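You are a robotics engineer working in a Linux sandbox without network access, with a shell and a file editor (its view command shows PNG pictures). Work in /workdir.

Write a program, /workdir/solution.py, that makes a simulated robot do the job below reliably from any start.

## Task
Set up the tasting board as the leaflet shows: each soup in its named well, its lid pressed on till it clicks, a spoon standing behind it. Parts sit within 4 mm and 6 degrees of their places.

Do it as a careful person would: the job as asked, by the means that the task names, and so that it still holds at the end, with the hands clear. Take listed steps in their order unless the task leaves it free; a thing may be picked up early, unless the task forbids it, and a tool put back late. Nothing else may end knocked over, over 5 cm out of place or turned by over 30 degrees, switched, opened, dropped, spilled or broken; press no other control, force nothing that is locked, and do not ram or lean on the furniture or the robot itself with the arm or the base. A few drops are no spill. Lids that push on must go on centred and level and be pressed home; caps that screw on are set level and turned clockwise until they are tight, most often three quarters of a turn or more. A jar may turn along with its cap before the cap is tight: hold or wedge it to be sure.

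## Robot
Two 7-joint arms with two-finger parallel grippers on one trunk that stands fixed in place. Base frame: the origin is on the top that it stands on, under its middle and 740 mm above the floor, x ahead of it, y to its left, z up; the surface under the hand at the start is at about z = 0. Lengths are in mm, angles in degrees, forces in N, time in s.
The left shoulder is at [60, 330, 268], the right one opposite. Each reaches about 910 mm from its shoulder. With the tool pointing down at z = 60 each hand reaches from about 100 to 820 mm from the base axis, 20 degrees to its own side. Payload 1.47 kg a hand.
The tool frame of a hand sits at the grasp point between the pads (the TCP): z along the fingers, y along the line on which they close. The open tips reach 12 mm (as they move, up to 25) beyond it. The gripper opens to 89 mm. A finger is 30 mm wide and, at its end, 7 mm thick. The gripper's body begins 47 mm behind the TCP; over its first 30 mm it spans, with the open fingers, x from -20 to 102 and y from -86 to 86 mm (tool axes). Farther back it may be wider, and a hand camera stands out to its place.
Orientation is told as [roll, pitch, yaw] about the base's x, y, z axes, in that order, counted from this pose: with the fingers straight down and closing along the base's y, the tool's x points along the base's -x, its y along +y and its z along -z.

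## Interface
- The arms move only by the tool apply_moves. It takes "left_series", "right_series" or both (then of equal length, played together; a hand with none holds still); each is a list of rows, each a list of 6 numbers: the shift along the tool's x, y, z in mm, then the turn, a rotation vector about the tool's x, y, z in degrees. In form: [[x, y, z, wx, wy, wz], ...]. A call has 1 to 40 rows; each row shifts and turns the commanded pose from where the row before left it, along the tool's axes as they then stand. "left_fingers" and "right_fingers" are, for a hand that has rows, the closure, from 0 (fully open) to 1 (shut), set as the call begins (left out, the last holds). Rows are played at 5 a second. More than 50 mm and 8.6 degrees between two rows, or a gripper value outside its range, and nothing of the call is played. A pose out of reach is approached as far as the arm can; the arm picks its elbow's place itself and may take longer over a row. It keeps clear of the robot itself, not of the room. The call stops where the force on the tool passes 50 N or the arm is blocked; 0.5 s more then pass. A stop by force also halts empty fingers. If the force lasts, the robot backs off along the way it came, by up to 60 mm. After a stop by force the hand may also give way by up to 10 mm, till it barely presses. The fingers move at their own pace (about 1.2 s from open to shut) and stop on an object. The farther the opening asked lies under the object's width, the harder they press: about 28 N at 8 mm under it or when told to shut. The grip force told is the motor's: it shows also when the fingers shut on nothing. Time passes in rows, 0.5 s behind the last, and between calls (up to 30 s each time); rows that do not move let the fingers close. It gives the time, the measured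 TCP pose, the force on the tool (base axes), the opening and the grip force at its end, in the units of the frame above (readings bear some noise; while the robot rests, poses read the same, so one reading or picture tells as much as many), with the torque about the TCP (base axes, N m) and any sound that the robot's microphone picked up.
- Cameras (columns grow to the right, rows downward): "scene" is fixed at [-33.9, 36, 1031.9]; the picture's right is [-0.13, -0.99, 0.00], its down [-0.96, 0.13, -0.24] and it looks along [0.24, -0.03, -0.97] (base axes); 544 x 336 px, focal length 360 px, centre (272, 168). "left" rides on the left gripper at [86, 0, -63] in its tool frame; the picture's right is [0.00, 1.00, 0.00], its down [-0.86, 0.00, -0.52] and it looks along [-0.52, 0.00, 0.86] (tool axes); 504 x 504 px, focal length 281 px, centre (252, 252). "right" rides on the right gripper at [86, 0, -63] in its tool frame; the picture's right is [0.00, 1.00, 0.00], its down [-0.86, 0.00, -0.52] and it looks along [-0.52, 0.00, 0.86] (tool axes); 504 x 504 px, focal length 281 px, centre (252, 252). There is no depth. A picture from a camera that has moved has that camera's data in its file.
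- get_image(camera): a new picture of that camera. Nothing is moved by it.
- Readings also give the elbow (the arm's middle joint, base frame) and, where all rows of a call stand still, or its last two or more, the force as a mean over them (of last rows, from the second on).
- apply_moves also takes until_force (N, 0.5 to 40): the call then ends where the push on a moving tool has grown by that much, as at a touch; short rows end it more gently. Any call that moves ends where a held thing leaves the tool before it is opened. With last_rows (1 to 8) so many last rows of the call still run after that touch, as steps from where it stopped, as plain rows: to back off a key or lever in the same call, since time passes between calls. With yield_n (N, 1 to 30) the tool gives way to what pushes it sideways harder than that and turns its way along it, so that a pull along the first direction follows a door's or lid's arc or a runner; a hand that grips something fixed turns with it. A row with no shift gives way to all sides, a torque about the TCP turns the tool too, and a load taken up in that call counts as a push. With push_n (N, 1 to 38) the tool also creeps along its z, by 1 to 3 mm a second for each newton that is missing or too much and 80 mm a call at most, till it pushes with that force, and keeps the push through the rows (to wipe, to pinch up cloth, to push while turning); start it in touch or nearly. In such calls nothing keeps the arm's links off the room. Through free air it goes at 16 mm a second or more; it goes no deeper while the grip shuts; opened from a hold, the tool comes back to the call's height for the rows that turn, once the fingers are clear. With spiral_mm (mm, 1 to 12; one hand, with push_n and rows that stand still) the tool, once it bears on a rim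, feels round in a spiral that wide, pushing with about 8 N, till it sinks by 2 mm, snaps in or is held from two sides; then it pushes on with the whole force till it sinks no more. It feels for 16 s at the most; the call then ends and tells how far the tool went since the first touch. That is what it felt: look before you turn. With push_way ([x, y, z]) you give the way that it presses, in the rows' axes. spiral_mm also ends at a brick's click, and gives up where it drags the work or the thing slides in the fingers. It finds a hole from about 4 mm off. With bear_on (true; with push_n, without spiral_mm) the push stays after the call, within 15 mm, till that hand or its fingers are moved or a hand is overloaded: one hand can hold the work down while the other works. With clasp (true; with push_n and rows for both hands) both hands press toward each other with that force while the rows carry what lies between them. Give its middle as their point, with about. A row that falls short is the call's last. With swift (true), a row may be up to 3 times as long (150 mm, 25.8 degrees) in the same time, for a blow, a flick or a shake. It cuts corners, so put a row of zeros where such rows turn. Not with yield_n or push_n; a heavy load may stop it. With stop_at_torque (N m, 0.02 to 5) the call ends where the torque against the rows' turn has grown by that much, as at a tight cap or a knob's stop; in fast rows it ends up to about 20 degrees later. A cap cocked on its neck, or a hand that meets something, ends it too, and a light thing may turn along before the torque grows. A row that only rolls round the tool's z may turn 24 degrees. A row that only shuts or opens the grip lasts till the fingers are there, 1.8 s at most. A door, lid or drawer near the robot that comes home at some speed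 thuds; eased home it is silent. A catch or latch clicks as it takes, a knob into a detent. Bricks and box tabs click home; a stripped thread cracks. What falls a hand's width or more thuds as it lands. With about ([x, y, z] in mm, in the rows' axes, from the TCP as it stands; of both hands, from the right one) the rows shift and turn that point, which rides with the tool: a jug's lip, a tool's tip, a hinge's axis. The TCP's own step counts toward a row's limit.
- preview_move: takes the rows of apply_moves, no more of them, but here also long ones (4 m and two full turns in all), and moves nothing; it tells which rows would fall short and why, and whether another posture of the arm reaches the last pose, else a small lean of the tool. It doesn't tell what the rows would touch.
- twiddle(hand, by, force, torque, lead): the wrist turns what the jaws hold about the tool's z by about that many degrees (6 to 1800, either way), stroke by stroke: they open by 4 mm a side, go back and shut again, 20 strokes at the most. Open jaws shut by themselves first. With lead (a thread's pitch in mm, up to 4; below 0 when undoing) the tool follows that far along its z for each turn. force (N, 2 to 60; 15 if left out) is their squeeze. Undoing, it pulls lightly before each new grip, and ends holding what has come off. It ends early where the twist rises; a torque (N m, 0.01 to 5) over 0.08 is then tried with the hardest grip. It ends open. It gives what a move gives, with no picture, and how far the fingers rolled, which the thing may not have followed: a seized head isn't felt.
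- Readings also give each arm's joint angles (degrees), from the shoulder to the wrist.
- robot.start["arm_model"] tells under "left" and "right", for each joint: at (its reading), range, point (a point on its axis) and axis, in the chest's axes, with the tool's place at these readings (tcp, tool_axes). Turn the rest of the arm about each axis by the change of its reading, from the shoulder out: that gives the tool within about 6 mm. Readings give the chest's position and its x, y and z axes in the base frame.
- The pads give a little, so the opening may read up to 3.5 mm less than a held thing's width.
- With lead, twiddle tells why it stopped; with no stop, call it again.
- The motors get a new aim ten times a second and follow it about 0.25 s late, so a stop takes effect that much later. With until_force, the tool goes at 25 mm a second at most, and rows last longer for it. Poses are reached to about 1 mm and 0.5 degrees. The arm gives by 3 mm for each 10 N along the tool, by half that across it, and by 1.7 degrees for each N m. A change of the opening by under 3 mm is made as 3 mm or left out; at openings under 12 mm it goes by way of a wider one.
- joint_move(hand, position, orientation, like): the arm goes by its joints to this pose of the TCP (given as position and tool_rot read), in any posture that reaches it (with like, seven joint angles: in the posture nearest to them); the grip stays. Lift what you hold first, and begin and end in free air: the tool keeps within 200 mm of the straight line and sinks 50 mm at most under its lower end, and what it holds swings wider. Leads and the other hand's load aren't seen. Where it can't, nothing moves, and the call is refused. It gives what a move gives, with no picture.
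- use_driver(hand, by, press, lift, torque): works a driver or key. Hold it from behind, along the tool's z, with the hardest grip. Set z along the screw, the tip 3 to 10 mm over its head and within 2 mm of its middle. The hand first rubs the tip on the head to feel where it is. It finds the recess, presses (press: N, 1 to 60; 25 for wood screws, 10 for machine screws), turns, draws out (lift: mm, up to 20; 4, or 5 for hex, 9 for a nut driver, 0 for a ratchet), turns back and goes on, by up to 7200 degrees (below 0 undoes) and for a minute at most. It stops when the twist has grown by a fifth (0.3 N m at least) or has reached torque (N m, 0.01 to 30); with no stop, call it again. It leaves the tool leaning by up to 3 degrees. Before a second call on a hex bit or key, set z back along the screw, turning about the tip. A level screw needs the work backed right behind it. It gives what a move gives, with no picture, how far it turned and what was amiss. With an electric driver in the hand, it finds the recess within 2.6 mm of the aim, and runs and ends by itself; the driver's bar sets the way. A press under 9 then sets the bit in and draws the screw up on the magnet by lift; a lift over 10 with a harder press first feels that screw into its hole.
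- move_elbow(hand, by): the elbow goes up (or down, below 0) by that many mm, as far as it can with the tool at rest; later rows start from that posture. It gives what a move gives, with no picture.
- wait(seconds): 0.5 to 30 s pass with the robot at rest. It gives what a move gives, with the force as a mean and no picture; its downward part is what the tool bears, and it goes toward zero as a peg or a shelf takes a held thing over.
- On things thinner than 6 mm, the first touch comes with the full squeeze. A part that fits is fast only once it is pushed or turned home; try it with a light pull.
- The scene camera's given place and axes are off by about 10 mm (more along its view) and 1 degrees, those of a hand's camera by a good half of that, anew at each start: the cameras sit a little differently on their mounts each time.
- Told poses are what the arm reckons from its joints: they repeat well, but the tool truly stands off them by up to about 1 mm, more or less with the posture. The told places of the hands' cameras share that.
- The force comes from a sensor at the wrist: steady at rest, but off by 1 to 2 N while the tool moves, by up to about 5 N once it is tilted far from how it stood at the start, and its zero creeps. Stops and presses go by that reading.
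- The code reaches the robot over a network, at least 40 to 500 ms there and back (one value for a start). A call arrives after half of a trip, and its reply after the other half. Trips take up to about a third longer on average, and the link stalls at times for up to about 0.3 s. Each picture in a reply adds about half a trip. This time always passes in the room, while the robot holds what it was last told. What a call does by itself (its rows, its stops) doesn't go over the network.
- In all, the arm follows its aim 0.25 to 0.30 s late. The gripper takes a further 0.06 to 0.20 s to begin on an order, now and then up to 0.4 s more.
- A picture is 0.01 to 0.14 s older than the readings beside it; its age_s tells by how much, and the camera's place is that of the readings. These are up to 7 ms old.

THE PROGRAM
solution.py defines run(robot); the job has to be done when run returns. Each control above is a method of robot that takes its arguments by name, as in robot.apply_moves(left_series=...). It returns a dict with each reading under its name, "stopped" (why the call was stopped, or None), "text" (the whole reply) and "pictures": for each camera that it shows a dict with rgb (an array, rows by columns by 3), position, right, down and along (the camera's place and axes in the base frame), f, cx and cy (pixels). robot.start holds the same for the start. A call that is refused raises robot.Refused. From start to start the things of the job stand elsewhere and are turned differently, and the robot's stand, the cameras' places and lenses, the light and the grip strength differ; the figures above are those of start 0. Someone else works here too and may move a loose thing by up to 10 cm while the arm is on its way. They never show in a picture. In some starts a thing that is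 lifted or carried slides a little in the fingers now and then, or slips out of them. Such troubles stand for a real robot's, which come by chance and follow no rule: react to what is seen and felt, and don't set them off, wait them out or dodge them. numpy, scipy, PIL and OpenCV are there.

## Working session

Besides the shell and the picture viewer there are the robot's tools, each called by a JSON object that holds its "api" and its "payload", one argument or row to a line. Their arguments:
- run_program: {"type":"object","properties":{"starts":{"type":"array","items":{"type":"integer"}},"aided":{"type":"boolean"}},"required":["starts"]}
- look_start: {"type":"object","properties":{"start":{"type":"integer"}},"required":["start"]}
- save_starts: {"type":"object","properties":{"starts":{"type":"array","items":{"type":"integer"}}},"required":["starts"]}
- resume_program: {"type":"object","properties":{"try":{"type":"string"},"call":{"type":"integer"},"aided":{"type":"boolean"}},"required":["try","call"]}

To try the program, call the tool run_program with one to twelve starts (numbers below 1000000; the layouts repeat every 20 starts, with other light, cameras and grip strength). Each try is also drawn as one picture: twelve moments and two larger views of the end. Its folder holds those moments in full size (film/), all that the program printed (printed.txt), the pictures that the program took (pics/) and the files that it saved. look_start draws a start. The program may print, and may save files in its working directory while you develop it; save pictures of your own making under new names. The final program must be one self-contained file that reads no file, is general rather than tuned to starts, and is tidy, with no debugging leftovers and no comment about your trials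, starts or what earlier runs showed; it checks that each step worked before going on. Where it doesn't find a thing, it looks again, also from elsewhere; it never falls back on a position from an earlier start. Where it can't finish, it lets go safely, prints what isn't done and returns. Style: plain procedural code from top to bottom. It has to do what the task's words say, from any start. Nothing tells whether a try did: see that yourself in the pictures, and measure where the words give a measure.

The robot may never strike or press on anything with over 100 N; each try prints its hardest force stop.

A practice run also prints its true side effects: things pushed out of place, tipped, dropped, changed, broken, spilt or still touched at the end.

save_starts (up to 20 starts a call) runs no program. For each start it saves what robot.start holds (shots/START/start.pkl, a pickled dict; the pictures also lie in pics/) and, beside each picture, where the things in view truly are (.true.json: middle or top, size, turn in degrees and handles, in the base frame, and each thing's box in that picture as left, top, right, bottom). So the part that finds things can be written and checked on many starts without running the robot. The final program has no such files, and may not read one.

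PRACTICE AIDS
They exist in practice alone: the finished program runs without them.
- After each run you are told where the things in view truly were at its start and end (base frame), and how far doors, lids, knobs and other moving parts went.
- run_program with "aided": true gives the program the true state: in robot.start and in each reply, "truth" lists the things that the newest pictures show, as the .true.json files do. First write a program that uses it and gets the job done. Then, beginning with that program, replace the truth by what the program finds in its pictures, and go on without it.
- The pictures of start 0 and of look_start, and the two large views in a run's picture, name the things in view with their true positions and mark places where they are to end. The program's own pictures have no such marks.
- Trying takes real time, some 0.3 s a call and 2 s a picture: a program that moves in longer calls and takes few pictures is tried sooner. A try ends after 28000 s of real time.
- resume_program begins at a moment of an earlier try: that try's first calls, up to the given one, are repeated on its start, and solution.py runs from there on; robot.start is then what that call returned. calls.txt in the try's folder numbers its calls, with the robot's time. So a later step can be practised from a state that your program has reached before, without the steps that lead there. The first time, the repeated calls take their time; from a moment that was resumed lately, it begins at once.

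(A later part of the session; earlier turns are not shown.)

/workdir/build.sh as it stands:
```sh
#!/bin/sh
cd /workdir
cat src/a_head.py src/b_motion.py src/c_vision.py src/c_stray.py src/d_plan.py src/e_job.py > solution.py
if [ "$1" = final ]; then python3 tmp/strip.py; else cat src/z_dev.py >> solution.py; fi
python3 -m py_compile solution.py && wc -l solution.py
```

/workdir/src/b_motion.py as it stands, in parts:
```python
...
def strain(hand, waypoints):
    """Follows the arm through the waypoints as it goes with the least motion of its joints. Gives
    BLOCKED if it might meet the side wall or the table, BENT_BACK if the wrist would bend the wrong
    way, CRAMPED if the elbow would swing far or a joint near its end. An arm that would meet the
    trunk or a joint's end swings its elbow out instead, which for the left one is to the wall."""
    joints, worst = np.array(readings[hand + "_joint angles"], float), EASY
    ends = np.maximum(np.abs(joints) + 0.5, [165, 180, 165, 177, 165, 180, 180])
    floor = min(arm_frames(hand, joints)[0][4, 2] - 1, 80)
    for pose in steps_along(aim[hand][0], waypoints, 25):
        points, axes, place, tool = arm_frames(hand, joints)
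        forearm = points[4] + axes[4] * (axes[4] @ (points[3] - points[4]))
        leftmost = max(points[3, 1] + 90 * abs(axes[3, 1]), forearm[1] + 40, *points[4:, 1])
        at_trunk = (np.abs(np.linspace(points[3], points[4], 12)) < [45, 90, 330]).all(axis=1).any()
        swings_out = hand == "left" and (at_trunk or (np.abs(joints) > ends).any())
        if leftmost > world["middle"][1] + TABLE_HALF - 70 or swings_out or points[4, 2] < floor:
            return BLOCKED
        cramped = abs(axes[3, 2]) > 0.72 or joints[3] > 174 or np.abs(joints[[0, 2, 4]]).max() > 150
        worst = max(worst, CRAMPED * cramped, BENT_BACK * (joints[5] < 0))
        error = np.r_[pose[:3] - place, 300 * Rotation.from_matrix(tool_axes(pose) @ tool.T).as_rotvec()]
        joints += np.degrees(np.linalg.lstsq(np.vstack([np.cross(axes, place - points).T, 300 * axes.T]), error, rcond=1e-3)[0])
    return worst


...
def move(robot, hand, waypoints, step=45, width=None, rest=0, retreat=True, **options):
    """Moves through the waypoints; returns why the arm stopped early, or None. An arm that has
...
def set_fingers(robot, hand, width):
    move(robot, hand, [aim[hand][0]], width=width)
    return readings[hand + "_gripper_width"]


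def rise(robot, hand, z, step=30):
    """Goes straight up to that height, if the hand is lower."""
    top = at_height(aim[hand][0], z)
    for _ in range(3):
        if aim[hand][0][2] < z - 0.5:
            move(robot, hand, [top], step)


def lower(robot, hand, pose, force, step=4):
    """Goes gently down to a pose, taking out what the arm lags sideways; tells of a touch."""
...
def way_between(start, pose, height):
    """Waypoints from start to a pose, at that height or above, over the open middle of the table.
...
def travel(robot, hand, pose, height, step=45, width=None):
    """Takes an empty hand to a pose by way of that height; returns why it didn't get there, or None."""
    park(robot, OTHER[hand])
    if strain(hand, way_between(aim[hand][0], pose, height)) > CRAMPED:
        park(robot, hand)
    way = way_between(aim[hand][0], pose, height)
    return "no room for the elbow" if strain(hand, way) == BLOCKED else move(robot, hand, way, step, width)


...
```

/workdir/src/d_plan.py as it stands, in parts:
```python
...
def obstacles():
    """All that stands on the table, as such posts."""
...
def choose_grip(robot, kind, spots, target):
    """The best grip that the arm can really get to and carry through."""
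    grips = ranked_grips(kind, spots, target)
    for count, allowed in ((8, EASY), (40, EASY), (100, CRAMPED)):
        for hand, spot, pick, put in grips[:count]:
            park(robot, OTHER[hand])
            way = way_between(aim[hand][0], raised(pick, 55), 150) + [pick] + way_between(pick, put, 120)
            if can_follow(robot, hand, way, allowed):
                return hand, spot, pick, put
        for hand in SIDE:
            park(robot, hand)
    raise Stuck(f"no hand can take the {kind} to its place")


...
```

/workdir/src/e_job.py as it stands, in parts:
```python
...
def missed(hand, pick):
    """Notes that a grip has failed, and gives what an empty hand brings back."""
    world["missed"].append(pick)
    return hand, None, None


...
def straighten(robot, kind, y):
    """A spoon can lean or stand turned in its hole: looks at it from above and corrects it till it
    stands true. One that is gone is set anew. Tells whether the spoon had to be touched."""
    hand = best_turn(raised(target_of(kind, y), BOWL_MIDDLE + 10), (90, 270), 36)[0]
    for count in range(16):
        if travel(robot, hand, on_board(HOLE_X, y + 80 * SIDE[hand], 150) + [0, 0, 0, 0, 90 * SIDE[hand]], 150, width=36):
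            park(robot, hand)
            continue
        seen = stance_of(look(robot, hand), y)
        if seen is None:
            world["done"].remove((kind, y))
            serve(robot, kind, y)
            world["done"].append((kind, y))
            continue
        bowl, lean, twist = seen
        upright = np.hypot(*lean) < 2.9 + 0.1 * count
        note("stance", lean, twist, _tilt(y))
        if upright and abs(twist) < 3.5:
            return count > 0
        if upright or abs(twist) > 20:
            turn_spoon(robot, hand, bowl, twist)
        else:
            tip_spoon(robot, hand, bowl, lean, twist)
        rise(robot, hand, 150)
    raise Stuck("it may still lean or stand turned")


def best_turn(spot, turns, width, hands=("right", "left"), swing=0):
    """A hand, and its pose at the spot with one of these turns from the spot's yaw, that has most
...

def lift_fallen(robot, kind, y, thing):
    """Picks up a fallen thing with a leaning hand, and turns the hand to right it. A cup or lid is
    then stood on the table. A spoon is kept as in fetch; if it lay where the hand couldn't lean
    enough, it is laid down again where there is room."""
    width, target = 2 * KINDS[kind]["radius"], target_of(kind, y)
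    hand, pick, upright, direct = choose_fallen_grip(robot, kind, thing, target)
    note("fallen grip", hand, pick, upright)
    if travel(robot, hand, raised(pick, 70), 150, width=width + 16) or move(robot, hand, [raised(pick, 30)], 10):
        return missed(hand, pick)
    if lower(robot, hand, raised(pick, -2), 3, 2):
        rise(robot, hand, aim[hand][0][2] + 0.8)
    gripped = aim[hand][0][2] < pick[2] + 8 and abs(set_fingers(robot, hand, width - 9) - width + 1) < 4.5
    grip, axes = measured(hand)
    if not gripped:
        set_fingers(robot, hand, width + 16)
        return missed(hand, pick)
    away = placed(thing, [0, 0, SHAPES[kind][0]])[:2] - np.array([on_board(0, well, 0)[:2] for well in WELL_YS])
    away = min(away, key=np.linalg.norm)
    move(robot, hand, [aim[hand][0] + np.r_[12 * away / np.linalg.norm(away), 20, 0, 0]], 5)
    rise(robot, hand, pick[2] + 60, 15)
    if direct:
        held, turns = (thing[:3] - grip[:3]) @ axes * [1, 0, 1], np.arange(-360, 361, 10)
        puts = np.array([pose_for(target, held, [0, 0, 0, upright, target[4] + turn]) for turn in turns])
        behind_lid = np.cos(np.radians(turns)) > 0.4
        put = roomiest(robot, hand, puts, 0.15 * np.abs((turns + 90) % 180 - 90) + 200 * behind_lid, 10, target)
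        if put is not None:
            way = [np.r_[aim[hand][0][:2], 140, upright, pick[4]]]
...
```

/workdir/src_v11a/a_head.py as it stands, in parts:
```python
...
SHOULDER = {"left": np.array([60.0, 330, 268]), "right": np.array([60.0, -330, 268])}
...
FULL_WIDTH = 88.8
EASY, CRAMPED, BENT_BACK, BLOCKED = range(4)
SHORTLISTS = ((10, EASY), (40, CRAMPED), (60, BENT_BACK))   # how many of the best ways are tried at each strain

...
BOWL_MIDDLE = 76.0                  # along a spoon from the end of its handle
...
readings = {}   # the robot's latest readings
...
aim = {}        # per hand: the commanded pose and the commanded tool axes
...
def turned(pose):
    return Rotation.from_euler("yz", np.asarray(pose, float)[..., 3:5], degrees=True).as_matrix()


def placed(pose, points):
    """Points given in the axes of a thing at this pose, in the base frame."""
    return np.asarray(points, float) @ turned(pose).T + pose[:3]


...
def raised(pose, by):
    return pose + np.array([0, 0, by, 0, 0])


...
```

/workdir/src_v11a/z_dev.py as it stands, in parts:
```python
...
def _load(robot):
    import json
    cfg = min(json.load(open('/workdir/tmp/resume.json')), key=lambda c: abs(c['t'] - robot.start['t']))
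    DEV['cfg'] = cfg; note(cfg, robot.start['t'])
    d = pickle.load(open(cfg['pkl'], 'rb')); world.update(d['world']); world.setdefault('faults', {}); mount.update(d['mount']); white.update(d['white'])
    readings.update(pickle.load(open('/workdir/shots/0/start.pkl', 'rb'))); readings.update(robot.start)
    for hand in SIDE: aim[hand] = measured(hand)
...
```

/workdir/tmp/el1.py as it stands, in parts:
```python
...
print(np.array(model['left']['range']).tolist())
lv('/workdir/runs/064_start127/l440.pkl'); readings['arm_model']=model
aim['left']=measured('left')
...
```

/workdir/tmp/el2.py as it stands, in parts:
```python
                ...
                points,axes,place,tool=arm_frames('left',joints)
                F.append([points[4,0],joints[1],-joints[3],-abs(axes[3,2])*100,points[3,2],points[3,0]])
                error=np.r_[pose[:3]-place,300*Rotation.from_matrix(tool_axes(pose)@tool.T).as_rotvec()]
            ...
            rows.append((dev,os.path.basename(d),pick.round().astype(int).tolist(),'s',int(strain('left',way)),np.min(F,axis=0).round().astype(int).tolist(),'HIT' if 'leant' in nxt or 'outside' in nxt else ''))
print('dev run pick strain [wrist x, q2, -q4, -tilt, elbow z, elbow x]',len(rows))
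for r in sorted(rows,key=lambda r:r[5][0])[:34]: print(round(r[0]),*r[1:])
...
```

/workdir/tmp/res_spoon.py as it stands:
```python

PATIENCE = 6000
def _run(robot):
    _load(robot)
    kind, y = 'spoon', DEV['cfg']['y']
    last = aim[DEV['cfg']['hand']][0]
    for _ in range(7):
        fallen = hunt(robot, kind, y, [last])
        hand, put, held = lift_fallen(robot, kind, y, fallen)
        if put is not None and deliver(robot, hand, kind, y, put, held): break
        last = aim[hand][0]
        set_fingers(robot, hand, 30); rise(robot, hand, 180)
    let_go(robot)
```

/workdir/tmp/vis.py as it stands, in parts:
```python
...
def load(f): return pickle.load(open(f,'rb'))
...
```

```bash
cd /workdir/tmp && python3 - <<'E'
s=open('el2.py').read()
s=s.replace("F.append([points[4,0],joints[1],-joints[3],-abs(axes[3,2])*100,points[3,2],points[3,0]])",
"""seg=np.linspace(points[3],points[4],20); dpost=np.hypot(seg[:,0],seg[:,1]); dbeam=np.hypot(seg[:,0],seg[:,2]-268)+np.maximum(seg[:,1]-250,0)
                F.append([dpost.min(),dbeam.min(),np.linalg.norm(seg-[0,0,330],axis=1).min(),-abs(axes[3,2])*100,joints[1],-joints[3],-abs(joints[2]),-abs(joints[4]),-abs(joints[6])])""")
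s=s[:s.index("print('dev run")]+'''
print('dev run pick strain [post, beam, top, -tilt, q2, -q4, -q3, -q5, -q7]')
seen=set()
for r in sorted(rows,key=lambda r:-r[0]):
    key=(r[1],r[2][0]//20,r[2][4]//10)
    if key not in seen and (r[0]>20 or r[5][0]<130 or r[5][1]<130 or r[5][3]<-72): print(round(r[0]),*r[1:])
    seen.add(key)
'''
open('el3.py','w').write(s)
E
python3 el3.py
```

```text
dev run pick strain [post, beam, top, -tilt, q2, -q4, -q3, -q5, -q7]
159 064_start127 [281, 231, 22, 70, 216] s 1 [150, 6, 160, -93, -113, -172, -125, -61, -111] HIT
154 046_start45 [336, -294, 23, 70, 124] s 3 [5, 6, 16, -92, -78, -154, -109, -172, -120] HIT
143 060_start124 [430, -251, 57, 0, 188] s 1 [100, 160, 132, -85, -67, -136, -113, -58, -118] 
133 061_start125 [374, -254, 58, -10, 195] s 1 [93, 155, 126, -85, -65, -137, -110, -66, -119] 
102 030_start8 [285, 116, 36, 60, 227] s 3 [50, 1, 87, -100, -93, -182, -97, -66, -131] 
97 043_start52 [447, 522, 23, 70, 180] s 3 [319, 350, 394, -29, -22, -163, -58, -240, -198] 
70 043_start52 [264, 86, 27, -30, 3] s 1 [155, 70, 155, -76, -67, -167, -76, -41, -139] 
64 037_start0 [368, 323, 41, -30, 46] s 0 [211, 145, 236, -62, -52, -173, -58, -23, -142] 
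34 026_start15 [378, 252, 29, 30, 162] s 0 [192, 135, 217, -69, -58, -171, -65, -94, -146] 
32 053_start83 [280, 314, 36, 60, 244] s 1 [188, 52, 189, -88, -64, -172, -87, -31, -108] 
26 043_start52 [376, 511, 23, 70, 257] s 3 [116, 123, 122, -100, -101, -168, -93, -246, -161] 
22 064_start127 [393, -187, 28, -20, 7] s 1 [216, 257, 278, -83, -40, -138, -94, -81, -111] 
13 064_start127 [520, 42, 27, 10, 6] s 1 [118, 200, 175, -75, -49, -121, -141, -53, -161] 
12 035_start10 [236, -252, 26, 60, 107] s 3 [23, 55, 24, -75, -54, -153, -112, -155, -111] 
8 060_start124 [193, 37, 24, 0, 173] s 1 [98, 78, 102, -95, -78, -150, -75, -71, -119] 
3 035_start10 [481, 90, 27, 10, 274] s 1 [62, 117, 84, -94, -70, -142, -91, -61, -111] 
3 042_start42 [201, -90, 26, 60, 111] s 2 [42, 77, 60, -80, -53, -168, -134, -55, -87] 
2 060_start124 [498, -129, 58, 20, 157] s 0 [104, 188, 154, -70, -49, -137, -112, -51, -118] 
2 064_start127 [384, -188, 28, -20, 187] s 1 [136, 182, 161, -73, -59, -136, -122, -60, -111] 
1 064_start127 [378, -188, 26, -10, 187] s 1 [104, 157, 127, -77, -58, -136, -115, -59, -111] 
1 064_start127 [415, -184, 30, -30, 7] s 0 [98, 177, 135, -54, -44, -137, -130, -22, -112] 
1 031_start15 [189, 109, 35, -10, 43] s 0 [165, 127, 168, -56, -50, -164, -51, -30, -104] 
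1 036_start7 [233, -89, 26, 60, 112] s 2 [150, 109, 190, -62, 32, -165, -92, -39, -101] 
1 061_start126 [272, -160, 25, 60, 96] s 0 [108, 119, 116, -65, -53, -159, -106, -143, -126] 
1 032_start0 [305, -137, 62, 0, 32] s 1 [297, 332, 310, -74, 41, -108, -80, -51, -92] 
1 061_start126 [480, -178, 57, 20, 179] s 1 [64, 115, 80, -90, -66, -138, -101, -58, -126] 
1 043_start46 [147, 231, 38, -30, 121] s 1 [138, 98, 168, -86, -71, -162, -70, -38, -127] 
0 035_start10 [420, 288, 25, 0, 295] s 1 [115, 201, 177, -74, -51, -145, -80, -57, -85] 
0 030_start7 [236, 122, 38, -30, 60] s 1 [109, 98, 111, -82, -59, -162, -78, -32, -151] 
0 054_start84 [242, -33, 37, -20, 39] s 0 [66, 127, 85, -70, -53, -148, -92, -31, -119] 
0 050_start69 [296, 125, 38, -30, 86] s 1 [136, 125, 150, -85, -68, -152, -84, -59, -78] 
0 054_start89 [226, 124, 39, -30, 27] s 1 [142, 94, 153, -86, -76, -167, -66, -60, -100] 
```

```bash
cd /workdir && python3 - <<'E'
import sys
sys.path.insert(0,'tmp'); from ed import *
sub('a_head.py','''EASY, CRAMPED, BENT_BACK, BLOCKED = range(4)
SHORTLISTS = ((10, EASY), (40, CRAMPED), (60, BENT_BACK))''','''EASY, CRAMPED, RISKY, BENT_BACK, BLOCKED = range(5)
SHORTLISTS = ((10, EASY), (80, CRAMPED), (80, BENT_BACK))''')
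sub('b_motion.py','''    way, CRAMPED if the elbow would swing far or a joint near its end. An arm that would meet the
    trunk or a joint's end swings its elbow out instead, which for the left one is to the wall."""''',
'''    way, CRAMPED if the elbow would swing far or a joint near its end. An arm that would meet the
    trunk or a joint's end swings its elbow out instead. For the left one that is to the wall, so
    for it to be cramped is RISKY."""''')
sub('b_motion.py','''        at_trunk = (np.abs(np.linspace(points[3], points[4], 12)) < [45, 90, 330]).all(axis=1).any()
''','''        x, y, z = np.abs(np.linspace(points[3], points[4], 20) - readings["chest position"]).T
        at_trunk = ((x < 45) & (y < 90) & (z < 62) | (np.hypot(x, z) < 40) & (y < 330)).any()
''')
sub('b_motion.py','''        worst = max(worst, CRAMPED * cramped, BENT_BACK * (joints[5] < 0))''','''        worst = max(worst, (RISKY if hand == "left" else CRAMPED) * cramped, BENT_BACK * (joints[5] < 0))''')
sub('b_motion.py','''    if strain(hand, way_between(aim[hand][0], pose, height)) > CRAMPED:''','''    if strain(hand, way_between(aim[hand][0], pose, height)) > RISKY:''')
sub('d_plan.py','''((8, EASY), (40, EASY), (100, CRAMPED))''','''((8, EASY), (40, EASY), (100, RISKY))''')
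E
grep -n "at_trunk" src/b_motion.py
```

```text
93:        at_trunk = ((x < 45) & (y < 90) & (z < 62) | (np.hypot(x, z) < 40) & (y < 330)).any()
94:        swings_out = hand == "left" and (at_trunk or (np.abs(joints) > ends).any())
```

```bash
cd /workdir && python3 - <<'E'
import sys
sys.path.insert(0,'tmp'); from ed import *
sub('b_motion.py','''        x, y, z = np.abs(np.linspace(points[3], points[4], 20) - readings["chest position"]).T
        at_trunk = ((x < 45) & (y < 90) & (z < 62) | (np.hypot(x, z) < 40) & (y < 330)).any()
''','''        x, y, z = np.abs(np.linspace(points[3], points[4], 12)).T
        at_trunk = ((x < 45) & (y < 90) & (z < 330) | (np.hypot(x, z - SHOULDER[hand][2]) < 45) & (y < 330)).any()
''')
sub('e_job.py','''def lift_fallen(robot, kind, y, thing):''','''def draw_out(robot, spoon):
    """Drags a spoon that lies too close along something into the open, with the fingertips on its bowl."""
    bowl, across, posts = placed(spoon, [0, 0, BOWL_MIDDLE]), turned(spoon)[:2, 1], obstacles()
    beside = posts[np.argmin(np.linalg.norm(posts[:, :2] - placed(spoon, [0, 0, 45])[:2], axis=1) - posts[:, 2])]
    away = np.r_[across * np.sign(across @ (spoon[:2] - beside[:2])), 0, 0, 0]
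    hand, press = best_turn(np.r_[bowl[:2], 27, 0, spoon[4]] + 3 * away, (0, 180), 0)
    if not travel(robot, hand, raised(press, 60), 150, width=0) and lower(robot, hand, press, 2, 2):
        move(robot, hand, [aim[hand][0] + 55 * away], 4, until_force=10)
    rise(robot, hand, 180)


def lift_fallen(robot, kind, y, thing):''')
sub('e_job.py','''    if not gripped:
        set_fingers(robot, hand, width + 16)
        return missed(hand, pick)
''','''    if not gripped:
        set_fingers(robot, hand, width + 16)
        if kind == "spoon" and thing[3] > 80 and thing[2] < 12:
            draw_out(robot, thing)
        return missed(hand, pick)
''')
import json
c=json.load(open('tmp/resume.json')); print([l for l in open('runs/064_start127/calls.txt') if l.split()[0] in ('440','820','819','818')])
E
grep -n "^81[5-9] \|^820 " runs/064_start127/log.txt | cut -c1-120; grep -n -B3 -A1 "DRILL \[ *44" runs/064_start127/log.txt | cut -c1-100; grep -n "PIC\|fallen" runs/064_start127/log.txt | awk -F'[: ]' '$2>640 && $2<720 || /fallen grip left \[ *387/' | cut -c1-100 | head -30
```

```text
['440 735.2 s get_image\n', '818 1413.2 s get_image\n', '819 1416.8 s apply_moves\n', '820 1416.8 s get_image\n']
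996:815 l apply {'left_fingers': 0.0} [385.1, -187.9, 134.7] [0.0, -0.1, 167.2] F [-1.1, -0.5, -1.4] w 88.7 q [34, 36, 3
997:816 l PIC spoon d[0.9, -0.1, -131.7] z[-1.0, 7.0] yaw-83.0 tilt90
998:817 l apply {'left_fingers': 0.0} [385.3, -187.7, 135.3] [-0.1, 0.0, 82.2] F [-1.1, -0.8, -1.5] w 88.7 q [24, 42, 47
999:818 l PIC spoon d[0.7, -0.3, -132.3] z[-1.0, 7.0] yaw-83.0 tilt90
1000:819 l apply {'left_fingers': 0.0} [385.5, -187.9, 134.9] [0.1, 0.0, -3.0] F [-0.9, -0.9, -2.0] w 88.7 q [16, 49, 60
1001:820 l PIC spoon d[0.5, -0.1, -131.9] z[-1.0, 7.0] yaw-83.0 tilt90
804-656 r apply {'right_fingers': 1.0} [510.0, -296.4, 80.2] [0.1, 0.0, -84.8] F [-1.3, 0.4, -0.1] w
805-658 r apply  [510.3, -296.4, 122.1] [0.1, 0.0, -84.8] F [-0.8, 0.1, -0.2] w 5.5 q [-6, 5, 10, 13
806-659 r apply  [443.2, -179.7, 112.8] [0.1, 0.0, -84.8] F [-0.8, 0.2, -0.3] w 5.5 q [2, -1, 19, 13
807:   # DRILL [ 442.5 -180.2]
808-660 r apply {'right_fingers': 0.66} [415.7, -184.2, 112.3] [0.1, 0.0, -84.8] F [-0.9, 0.3, 0.3] 
783:642 l PIC spoon d[-0.7, 0.3, -131.6] z[-1.0, 7.0] yaw-125.0 tilt90
785:644 l PIC spoon d[-0.9, 0.4, -131.7] z[-1.0, 7.0] yaw-125.0 tilt90
787:646 l PIC spoon d[-1.0, 0.6, -131.5] z[-1.0, 7.0] yaw-125.0 tilt90
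797:651 r PIC spoon d[0.0, -0.6, -83.5] z[6.0, 97.0] yaw-84.0 tilt0
800:653 r PIC spoon d[-0.2, -0.6, -63.2] z[6.0, 97.0] yaw-84.0 tilt0
813:664 r PIC 
816:666 r PIC 
818:668 r PIC 
820:670 r PIC 
822:672 r PIC 
825:674 r PIC spoon d[0.4, -3.4, -133.0] z[-1.0, 7.0] yaw-83.0 tilt90
827:676 r PIC spoon d[-0.3, -3.3, -132.8] z[-1.0, 7.0] yaw-83.0 tilt90
829:678 r PIC spoon d[0.2, -3.3, -132.0] z[-1.0, 7.0] yaw-83.0 tilt90
831:680 r PIC spoon d[-0.1, -3.2, -132.5] z[-1.0, 7.0] yaw-83.0 tilt90
847:692 l PIC 
850:694 l PIC spoon d[-0.4, -0.6, -176.2] z[-1.0, 7.0] yaw-83.0 tilt90
852:696 l PIC spoon d[-0.9, -1.1, -176.6] z[-1.0, 7.0] yaw-83.0 tilt90
854:698 l PIC spoon d[-0.8, -1.1, -176.5] z[-1.0, 7.0] yaw-83.0 tilt90
856:700 l PIC spoon d[-0.3, -1.3, -177.0] z[-1.0, 7.0] yaw-83.0 tilt90
859:702 l PIC spoon d[0.9, -0.4, -131.4] z[-1.0, 7.0] yaw-83.0 tilt90
861:704 l PIC spoon d[1.3, -0.1, -131.2] z[-1.0, 7.0] yaw-83.0 tilt90
863:706 l PIC spoon d[0.2, 0.0, -132.0] z[-1.0, 7.0] yaw-83.0 tilt90
865:708 l PIC spoon d[0.6, 0.1, -132.3] z[-1.0, 7.0] yaw-83.0 tilt90
```

```bash
cd /workdir/tmp && (timeout 570 python3 relay.py 0 0 5 > r0.txt 2>&1 & timeout 570 python3 relay.py 1 0 5 > r1.txt 2>&1; wait); cat r0.txt r1.txt
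```

```text
14 4 target [469. 213.] relays 5 [[485, -137, -132], [409, 431, 100], [403, 445, 103], [398, 455, 109], [390, 467, 109]] 28
part 0 (array([0, 1, 2, 5]), array([18, 28,  3,  1]))
part 1 (array([0, 1, 2]), array([10, 35,  5]))
```

```bash
cd /workdir && python3 - <<'E'
import sys,json
sys.path.insert(0,'tmp'); from ed import *
sub('e_job.py','''    """Drags a spoon that lies too close along something into the open, with the fingertips on its bowl."""''',
'''    """Drags a spoon that lies too close along something into the open, with the fingertips on its
    bowl. Gives the hand that did it."""''')
sub('e_job.py','''        move(robot, hand, [aim[hand][0] + 55 * away], 4, until_force=10)
    rise(robot, hand, 180)
''','''        move(robot, hand, [aim[hand][0] + 55 * away], 4, until_force=10)
    rise(robot, hand, 150)
    return hand
''')
sub('e_job.py','''        if kind == "spoon" and thing[3] > 80 and thing[2] < 12:
            draw_out(robot, thing)
        return missed(hand, pick)''','''        rise(robot, hand, 150)
        flat = kind == "spoon" and thing[3] > 80 and thing[2] < 12
        return missed(draw_out(robot, thing) if flat else hand, pick)''')
c=json.load(open('tmp/resume.json')); t=[float(l.split()[1]) for l in open('runs/064_start127/calls.txt') if l.split()[0]=='680'][0]
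c.append({"pkl":"/workdir/runs/064_start127/r680.pkl","t":t,"y":-40,"hand":"right"})
c.append({"pkl":"/workdir/runs/064_start127/l440.pkl","t":735.2,"y":40,"hand":"left"}); json.dump(c,open('tmp/resume.json','w')); print(c[-2:])
E
./build.sh && cat tmp/res_spoon.py >> solution.py
```

```text
[{'pkl': '/workdir/runs/064_start127/r680.pkl', 't': 1158.4, 'y': -40, 'hand': 'right'}, {'pkl': '/workdir/runs/064_start127/l440.pkl', 't': 735.2, 'y': 40, 'hand': 'left'}]
1637 solution.py
```

{"api": "resume_program", "payload": {
  "try": "064_start127",
  "call": 440,
  "aided": true
}}

```text
start 127: the program ran to its end; ended at 1048 s after 192 calls; force stops 0; side effects: none; picture: runs/065_start127/film.png
truly, at the start (base frame, mm): tomato soup sample middle [216.0, 283.0, 23.0], turned -92.0 degrees; split pea soup sample middle [202.0, -17.0, 23.0], turned -46.0 degrees; corn soup sample middle [360.0, 258.0, 23.0], turned -37.0 degrees; black bean soup sample middle [455.0, 291.0, 23.0], turned 171.0 degrees; tasting spoon middle [504.0, -210.0, 52.0], turned -85.0 degrees; tasting spoon middle [508.0, -254.0, 52.0], turned -85.0 degrees; tasting spoon middle [512.0, -297.0, 52.0], turned -85.0 degrees; tasting spoon middle [516.0, -341.0, 52.0], turned -85.0 degrees; dome lid middle [277.0, -171.0, 9.0], turned 71.0 degrees; dome lid middle [284.0, -274.0, 9.0], turned 69.0 degrees; dome lid middle [401.0, -270.0, 9.0], turned 87.0 degrees; dome lid middle [369.0, -376.0, 9.0], turned 159.0 degrees; spoon block middle [510.0, -275.0, 11.0], turned -85.0 degrees; tasting board middle [419.0, -8.0, 12.0], turned -90.0 degrees; leaflet middle [663.0, -24.0, 133.0], turned -92.0 degrees; spoon carton middle [733.0, -308.0, 58.0], turned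 -88.0 degrees
truly, at the end (base frame, mm): tomato soup sample middle [419.0, 112.0, 32.0], turned -33.0 degrees; split pea soup sample middle [418.0, 33.0, 32.0], turned -46.0 degrees; corn soup sample middle [419.0, -47.0, 32.0], turned -37.0 degrees; black bean soup sample middle [419.0, -127.0, 32.0], turned 169.0 degrees; tasting spoon middle [468.0, 113.0, 55.0], turned -29.0 degrees; tasting spoon middle [468.0, 33.0, 55.0], turned -153.0 degrees; tasting spoon middle [512.0, -297.0, 52.0], turned -84.0 degrees; tasting spoon middle [516.0, -341.0, 52.0], turned -84.0 degrees; dome lid middle [418.0, 33.0, 57.0], turned 26.0 degrees; dome lid middle [419.0, -127.0, 57.0], turned 157.0 degrees; dome lid middle [419.0, -47.0, 57.0], turned 43.0 degrees; dome lid middle [419.0, 112.0, 57.0], turned 157.0 degrees; spoon block middle [510.0, -275.0, 11.0], turned -84.0 degrees
elbow 408 done 9 {}
```

{"api": "resume_program", "payload": {
  "try": "064_start127",
  "call": 680,
  "aided": true
}}

```text
start 127: the program ran to its end; ended at 1380 s after 130 calls; force stops 0; side effects: pressed on wallx+ with the arm or base; picture: runs/066_start127/film.png
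truly, at the start (base frame, mm): tomato soup sample middle [216.0, 283.0, 23.0], turned -92.0 degrees; split pea soup sample middle [202.0, -17.0, 23.0], turned -46.0 degrees; corn soup sample middle [360.0, 258.0, 23.0], turned -37.0 degrees; black bean soup sample middle [455.0, 291.0, 23.0], turned 171.0 degrees; tasting spoon middle [504.0, -210.0, 52.0], turned -85.0 degrees; tasting spoon middle [508.0, -254.0, 52.0], turned -85.0 degrees; tasting spoon middle [512.0, -297.0, 52.0], turned -85.0 degrees; tasting spoon middle [516.0, -341.0, 52.0], turned -85.0 degrees; dome lid middle [277.0, -171.0, 9.0], turned 71.0 degrees; dome lid middle [284.0, -274.0, 9.0], turned 69.0 degrees; dome lid middle [401.0, -270.0, 9.0], turned 87.0 degrees; dome lid middle [369.0, -376.0, 9.0], turned 159.0 degrees; spoon block middle [510.0, -275.0, 11.0], turned -85.0 degrees; tasting board middle [419.0, -8.0, 12.0], turned -90.0 degrees; leaflet middle [663.0, -24.0, 133.0], turned -92.0 degrees; spoon carton middle [733.0, -308.0, 58.0], turned -88.0 degrees
truly, at the end (base frame, mm): tomato soup sample middle [419.0, 112.0, 32.0], turned -33.0 degrees; split pea soup sample middle [418.0, 33.0, 32.0], turned -46.0 degrees; corn soup sample middle [419.0, -47.0, 32.0], turned -37.0 degrees; black bean soup sample middle [419.0, -127.0, 32.0], turned 169.0 degrees; tasting spoon middle [468.0, 113.0, 55.0], turned -29.0 degrees; tasting spoon middle [448.0, 295.0, 3.0], turned -125.0 degrees; tasting spoon middle [469.0, -47.0, 55.0], turned -26.0 degrees; tasting spoon middle [516.0, -341.0, 52.0], turned -84.0 degrees; dome lid middle [418.0, 33.0, 57.0], turned 26.0 degrees; dome lid middle [419.0, -127.0, 57.0], turned 157.0 degrees; dome lid middle [419.0,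 -47.0, 57.0], turned 43.0 degrees; dome lid middle [419.0, 112.0, 57.0], turned 157.0 degrees; spoon block middle [510.0, -275.0, 11.0], turned -84.0 degrees
elbow 261 done 9 {('spoon', 40): 'the spoon would not go into its place'}
```

```bash
cd /workdir; for r in 065 066; do echo "-- $r"; grep -n "STUCK\|# TRUE\|fallen grip\|== put_aside\|== deliver\|# seat\|# located" runs/${r}_start127/log.txt | awk '/located/{l=$0;next} /TRUE/{print l} {print}' | cut -c1-110; echo "hits: $(grep -c 'leant on\|something outside' runs/${r}_start127/log.txt)"; done; n=$(grep -n "fallen grip" runs/066_start127/log.txt | head -1 | cut -d: -f1); sed -n "$n,$((n+16))p" runs/066_start127/log.txt | sed "s/q \[[^]]*\]//; s/'hardest press[^']*'//" | cut -c1-170
```

```text
-- 065
23:   # located [ 292.4  239.8    2.6   92.1 -143.4] 1.0
24:   # TRUE [(array([-0.4,  0.2,  0.4]), 90)]
28:   # fallen grip left [294.8 241.5  25.    0.   36.6] 92.12
37:== put_aside left
65:   # located [384.5 290.2   1.7  92.8  -7.2] 0.99
66:   # TRUE [(array([-0.5, -0.2,  1.3]), 90)]
68:   # fallen grip left [381.5 290.5  24.6   0.  172.8] 92.79
77:== put_aside left
107:   # located [381.7 288.6   2.2  91.8 -67.7] 0.99
108:   # TRUE [(array([0.3, 0.4, 0.8]), 90)]
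110:   # fallen grip left [380.6 291.4  25.    0.  112.3] 91.84
119:== put_aside left
147:   # located [448.1 334.8   2.5  91.8 121.1] 0.98
148:   # TRUE [(array([-0.1,  0.2,  0.5]), 90)]
152:   # fallen grip left [442.7 343.6  25.   60.  121.1] -31.84
162:== deliver left spoon 40
177:   # seat [ -0.2  -0.2 -13.9   0.1  -0.1]
hits: 0
-- 066
23:   # located [ 384.  -187.5    1.7   91.7 -172.7] 0.99
24:   # TRUE [(array([ 2. , -0.5,  1.3]), 90)]
28:   # fallen grip left [ 386.6 -187.1   27.9  -30.     7.3] 61.72
65:   # located [ 391.4 -240.5    2.2   91.8 -172.4] 0.99
66:   # TRUE [(array([ 1.6, -0.5,  0.8]), 90)]
68:   # fallen grip right [ 394.4 -240.1   25.     0.  -172.4] -91.79
77:== put_aside right
105:   # located [ 378.5 -310.6    2.    91.6 -116.5] 0.98
106:   # TRUE [(array([ 1.5, -0.4,  1. ]), 90)]
108:   # fallen grip right [ 373.9 -319.9   24.5   60.  -116.5] -31.57
118:== deliver right spoon -40
133:   # seat [  0.    0.3 -13.9  -0.    0.2]
hits: 0
   # fallen grip left [ 386.6 -187.1   27.9  -30.     7.3] 61.72
22 l apply {'left_fingers': 0.75} [388.1, -186.8, 97.2] [0.4, -30.1, 7.4] F [-0.2, -0.6, -1.2] w 22.0  t 1201.5 []
23 l apply  [387.9, -186.5, 56.5] [0.4, -30.1, 7.4] F [-0.3, -0.4, -1.4] w 22.0  t 1203.3 []
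24 l apply {'until_force': 3} [388.1, -186.7, 52.2] [0.5, -30.1, 7.4] F [-0.3, 0.0, -0.9] w 22.0  t 1204.5 [, 'TOUCH']
25 l apply  [388.0, -186.8, 53.0] [0.4, -30.1, 7.4] F [-0.2, -0.4, -1.3] w 22.0  t 1205.4 []
26 l apply {'left_fingers': 0.75} [388.0, -186.8, 53.0] [0.4, -30.1, 7.4] F [-0.2, -0.2, -1.4] w 22.0  t 1206.4 []
27 l apply  [387.9, -186.5, 150.6] [0.2, -30.0, 7.4] F [-0.4, -0.2, -1.4] w 22.0  t 1208.2 []
28 l apply  [387.5, -187.2, 259.6] [0.2, -30.0, 7.3] F [-0.5, -0.4, -2.0] w 22.0  t 1209.9 []
29 l joint  [349.9, 391.9, 329.6] [0.1, 0.1, 89.9] F [-0.8, -0.4, -1.6] w 22.0  t 1212.8 []
30 r apply {'right_fingers': 1.0} [353.7, -194.1, 86.7] [0.1, -0.1, -172.6] F [-0.7, 0.3, 0.0] w 0.0  t 1216.7 []
31 r apply {'until_force': 2} [354.4, -194.7, 36.5] [0.1, 0.0, -172.6] F [-1.0, 0.2, -0.1] w 0.0  t 1219.5 []
32 r apply {'until_force': 2} [353.8, -193.4, 28.8] [0.1, 0.1, -172.5] F [-0.8, 0.5, 1.3] w 0.0  t 1221.5 [, 'TOUCH']
33 r apply {'until_force': 10} [360.4, -247.9, 28.8] [0.1, 0.0, -172.6] F [-0.9, 0.6, 0.3] w 0.0  t 1224.9 []
34 r apply  [360.4, -248.0, 150.6] [0.1, 0.2, -172.5] F [-1.0, 0.4, 0.0] w 0.0  t 1227.0 []
35 r apply {'right_fingers': 0.66} [360.3, -248.0, 150.4] [0.1, 0.1, -172.5] F [-1.2, 0.5, 0.1] w 29.9  t 1228.4 []
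36 r apply  [360.3, -247.6, 180.4] [0.2, 0.2, -172.5] F [-0.9, 0.3, 0.2] w 29.9  t 1229.3 []
== hunt spoon -40
```

```bash
cd /workdir && rm -rf src_v11 && cp -r src src_v11 && ./build.sh final && cp solution.py final_v11.py && python3 tmp/unused.py; awk 'length>130{print FILENAME": "FNR": "length}' solution.py; grep -n "note(\|_tilt\|_true\|truth\|open(\|pickle" solution.py; md5sum solution.py; diff final_v10.py solution.py | grep -c '^[<>]'
```

```text
1560 solution.py
search unused locals {'score'}
undefined set()
longest 130 0
6a32be0f61aa09384540d36d438d8512  solution.py
102
```

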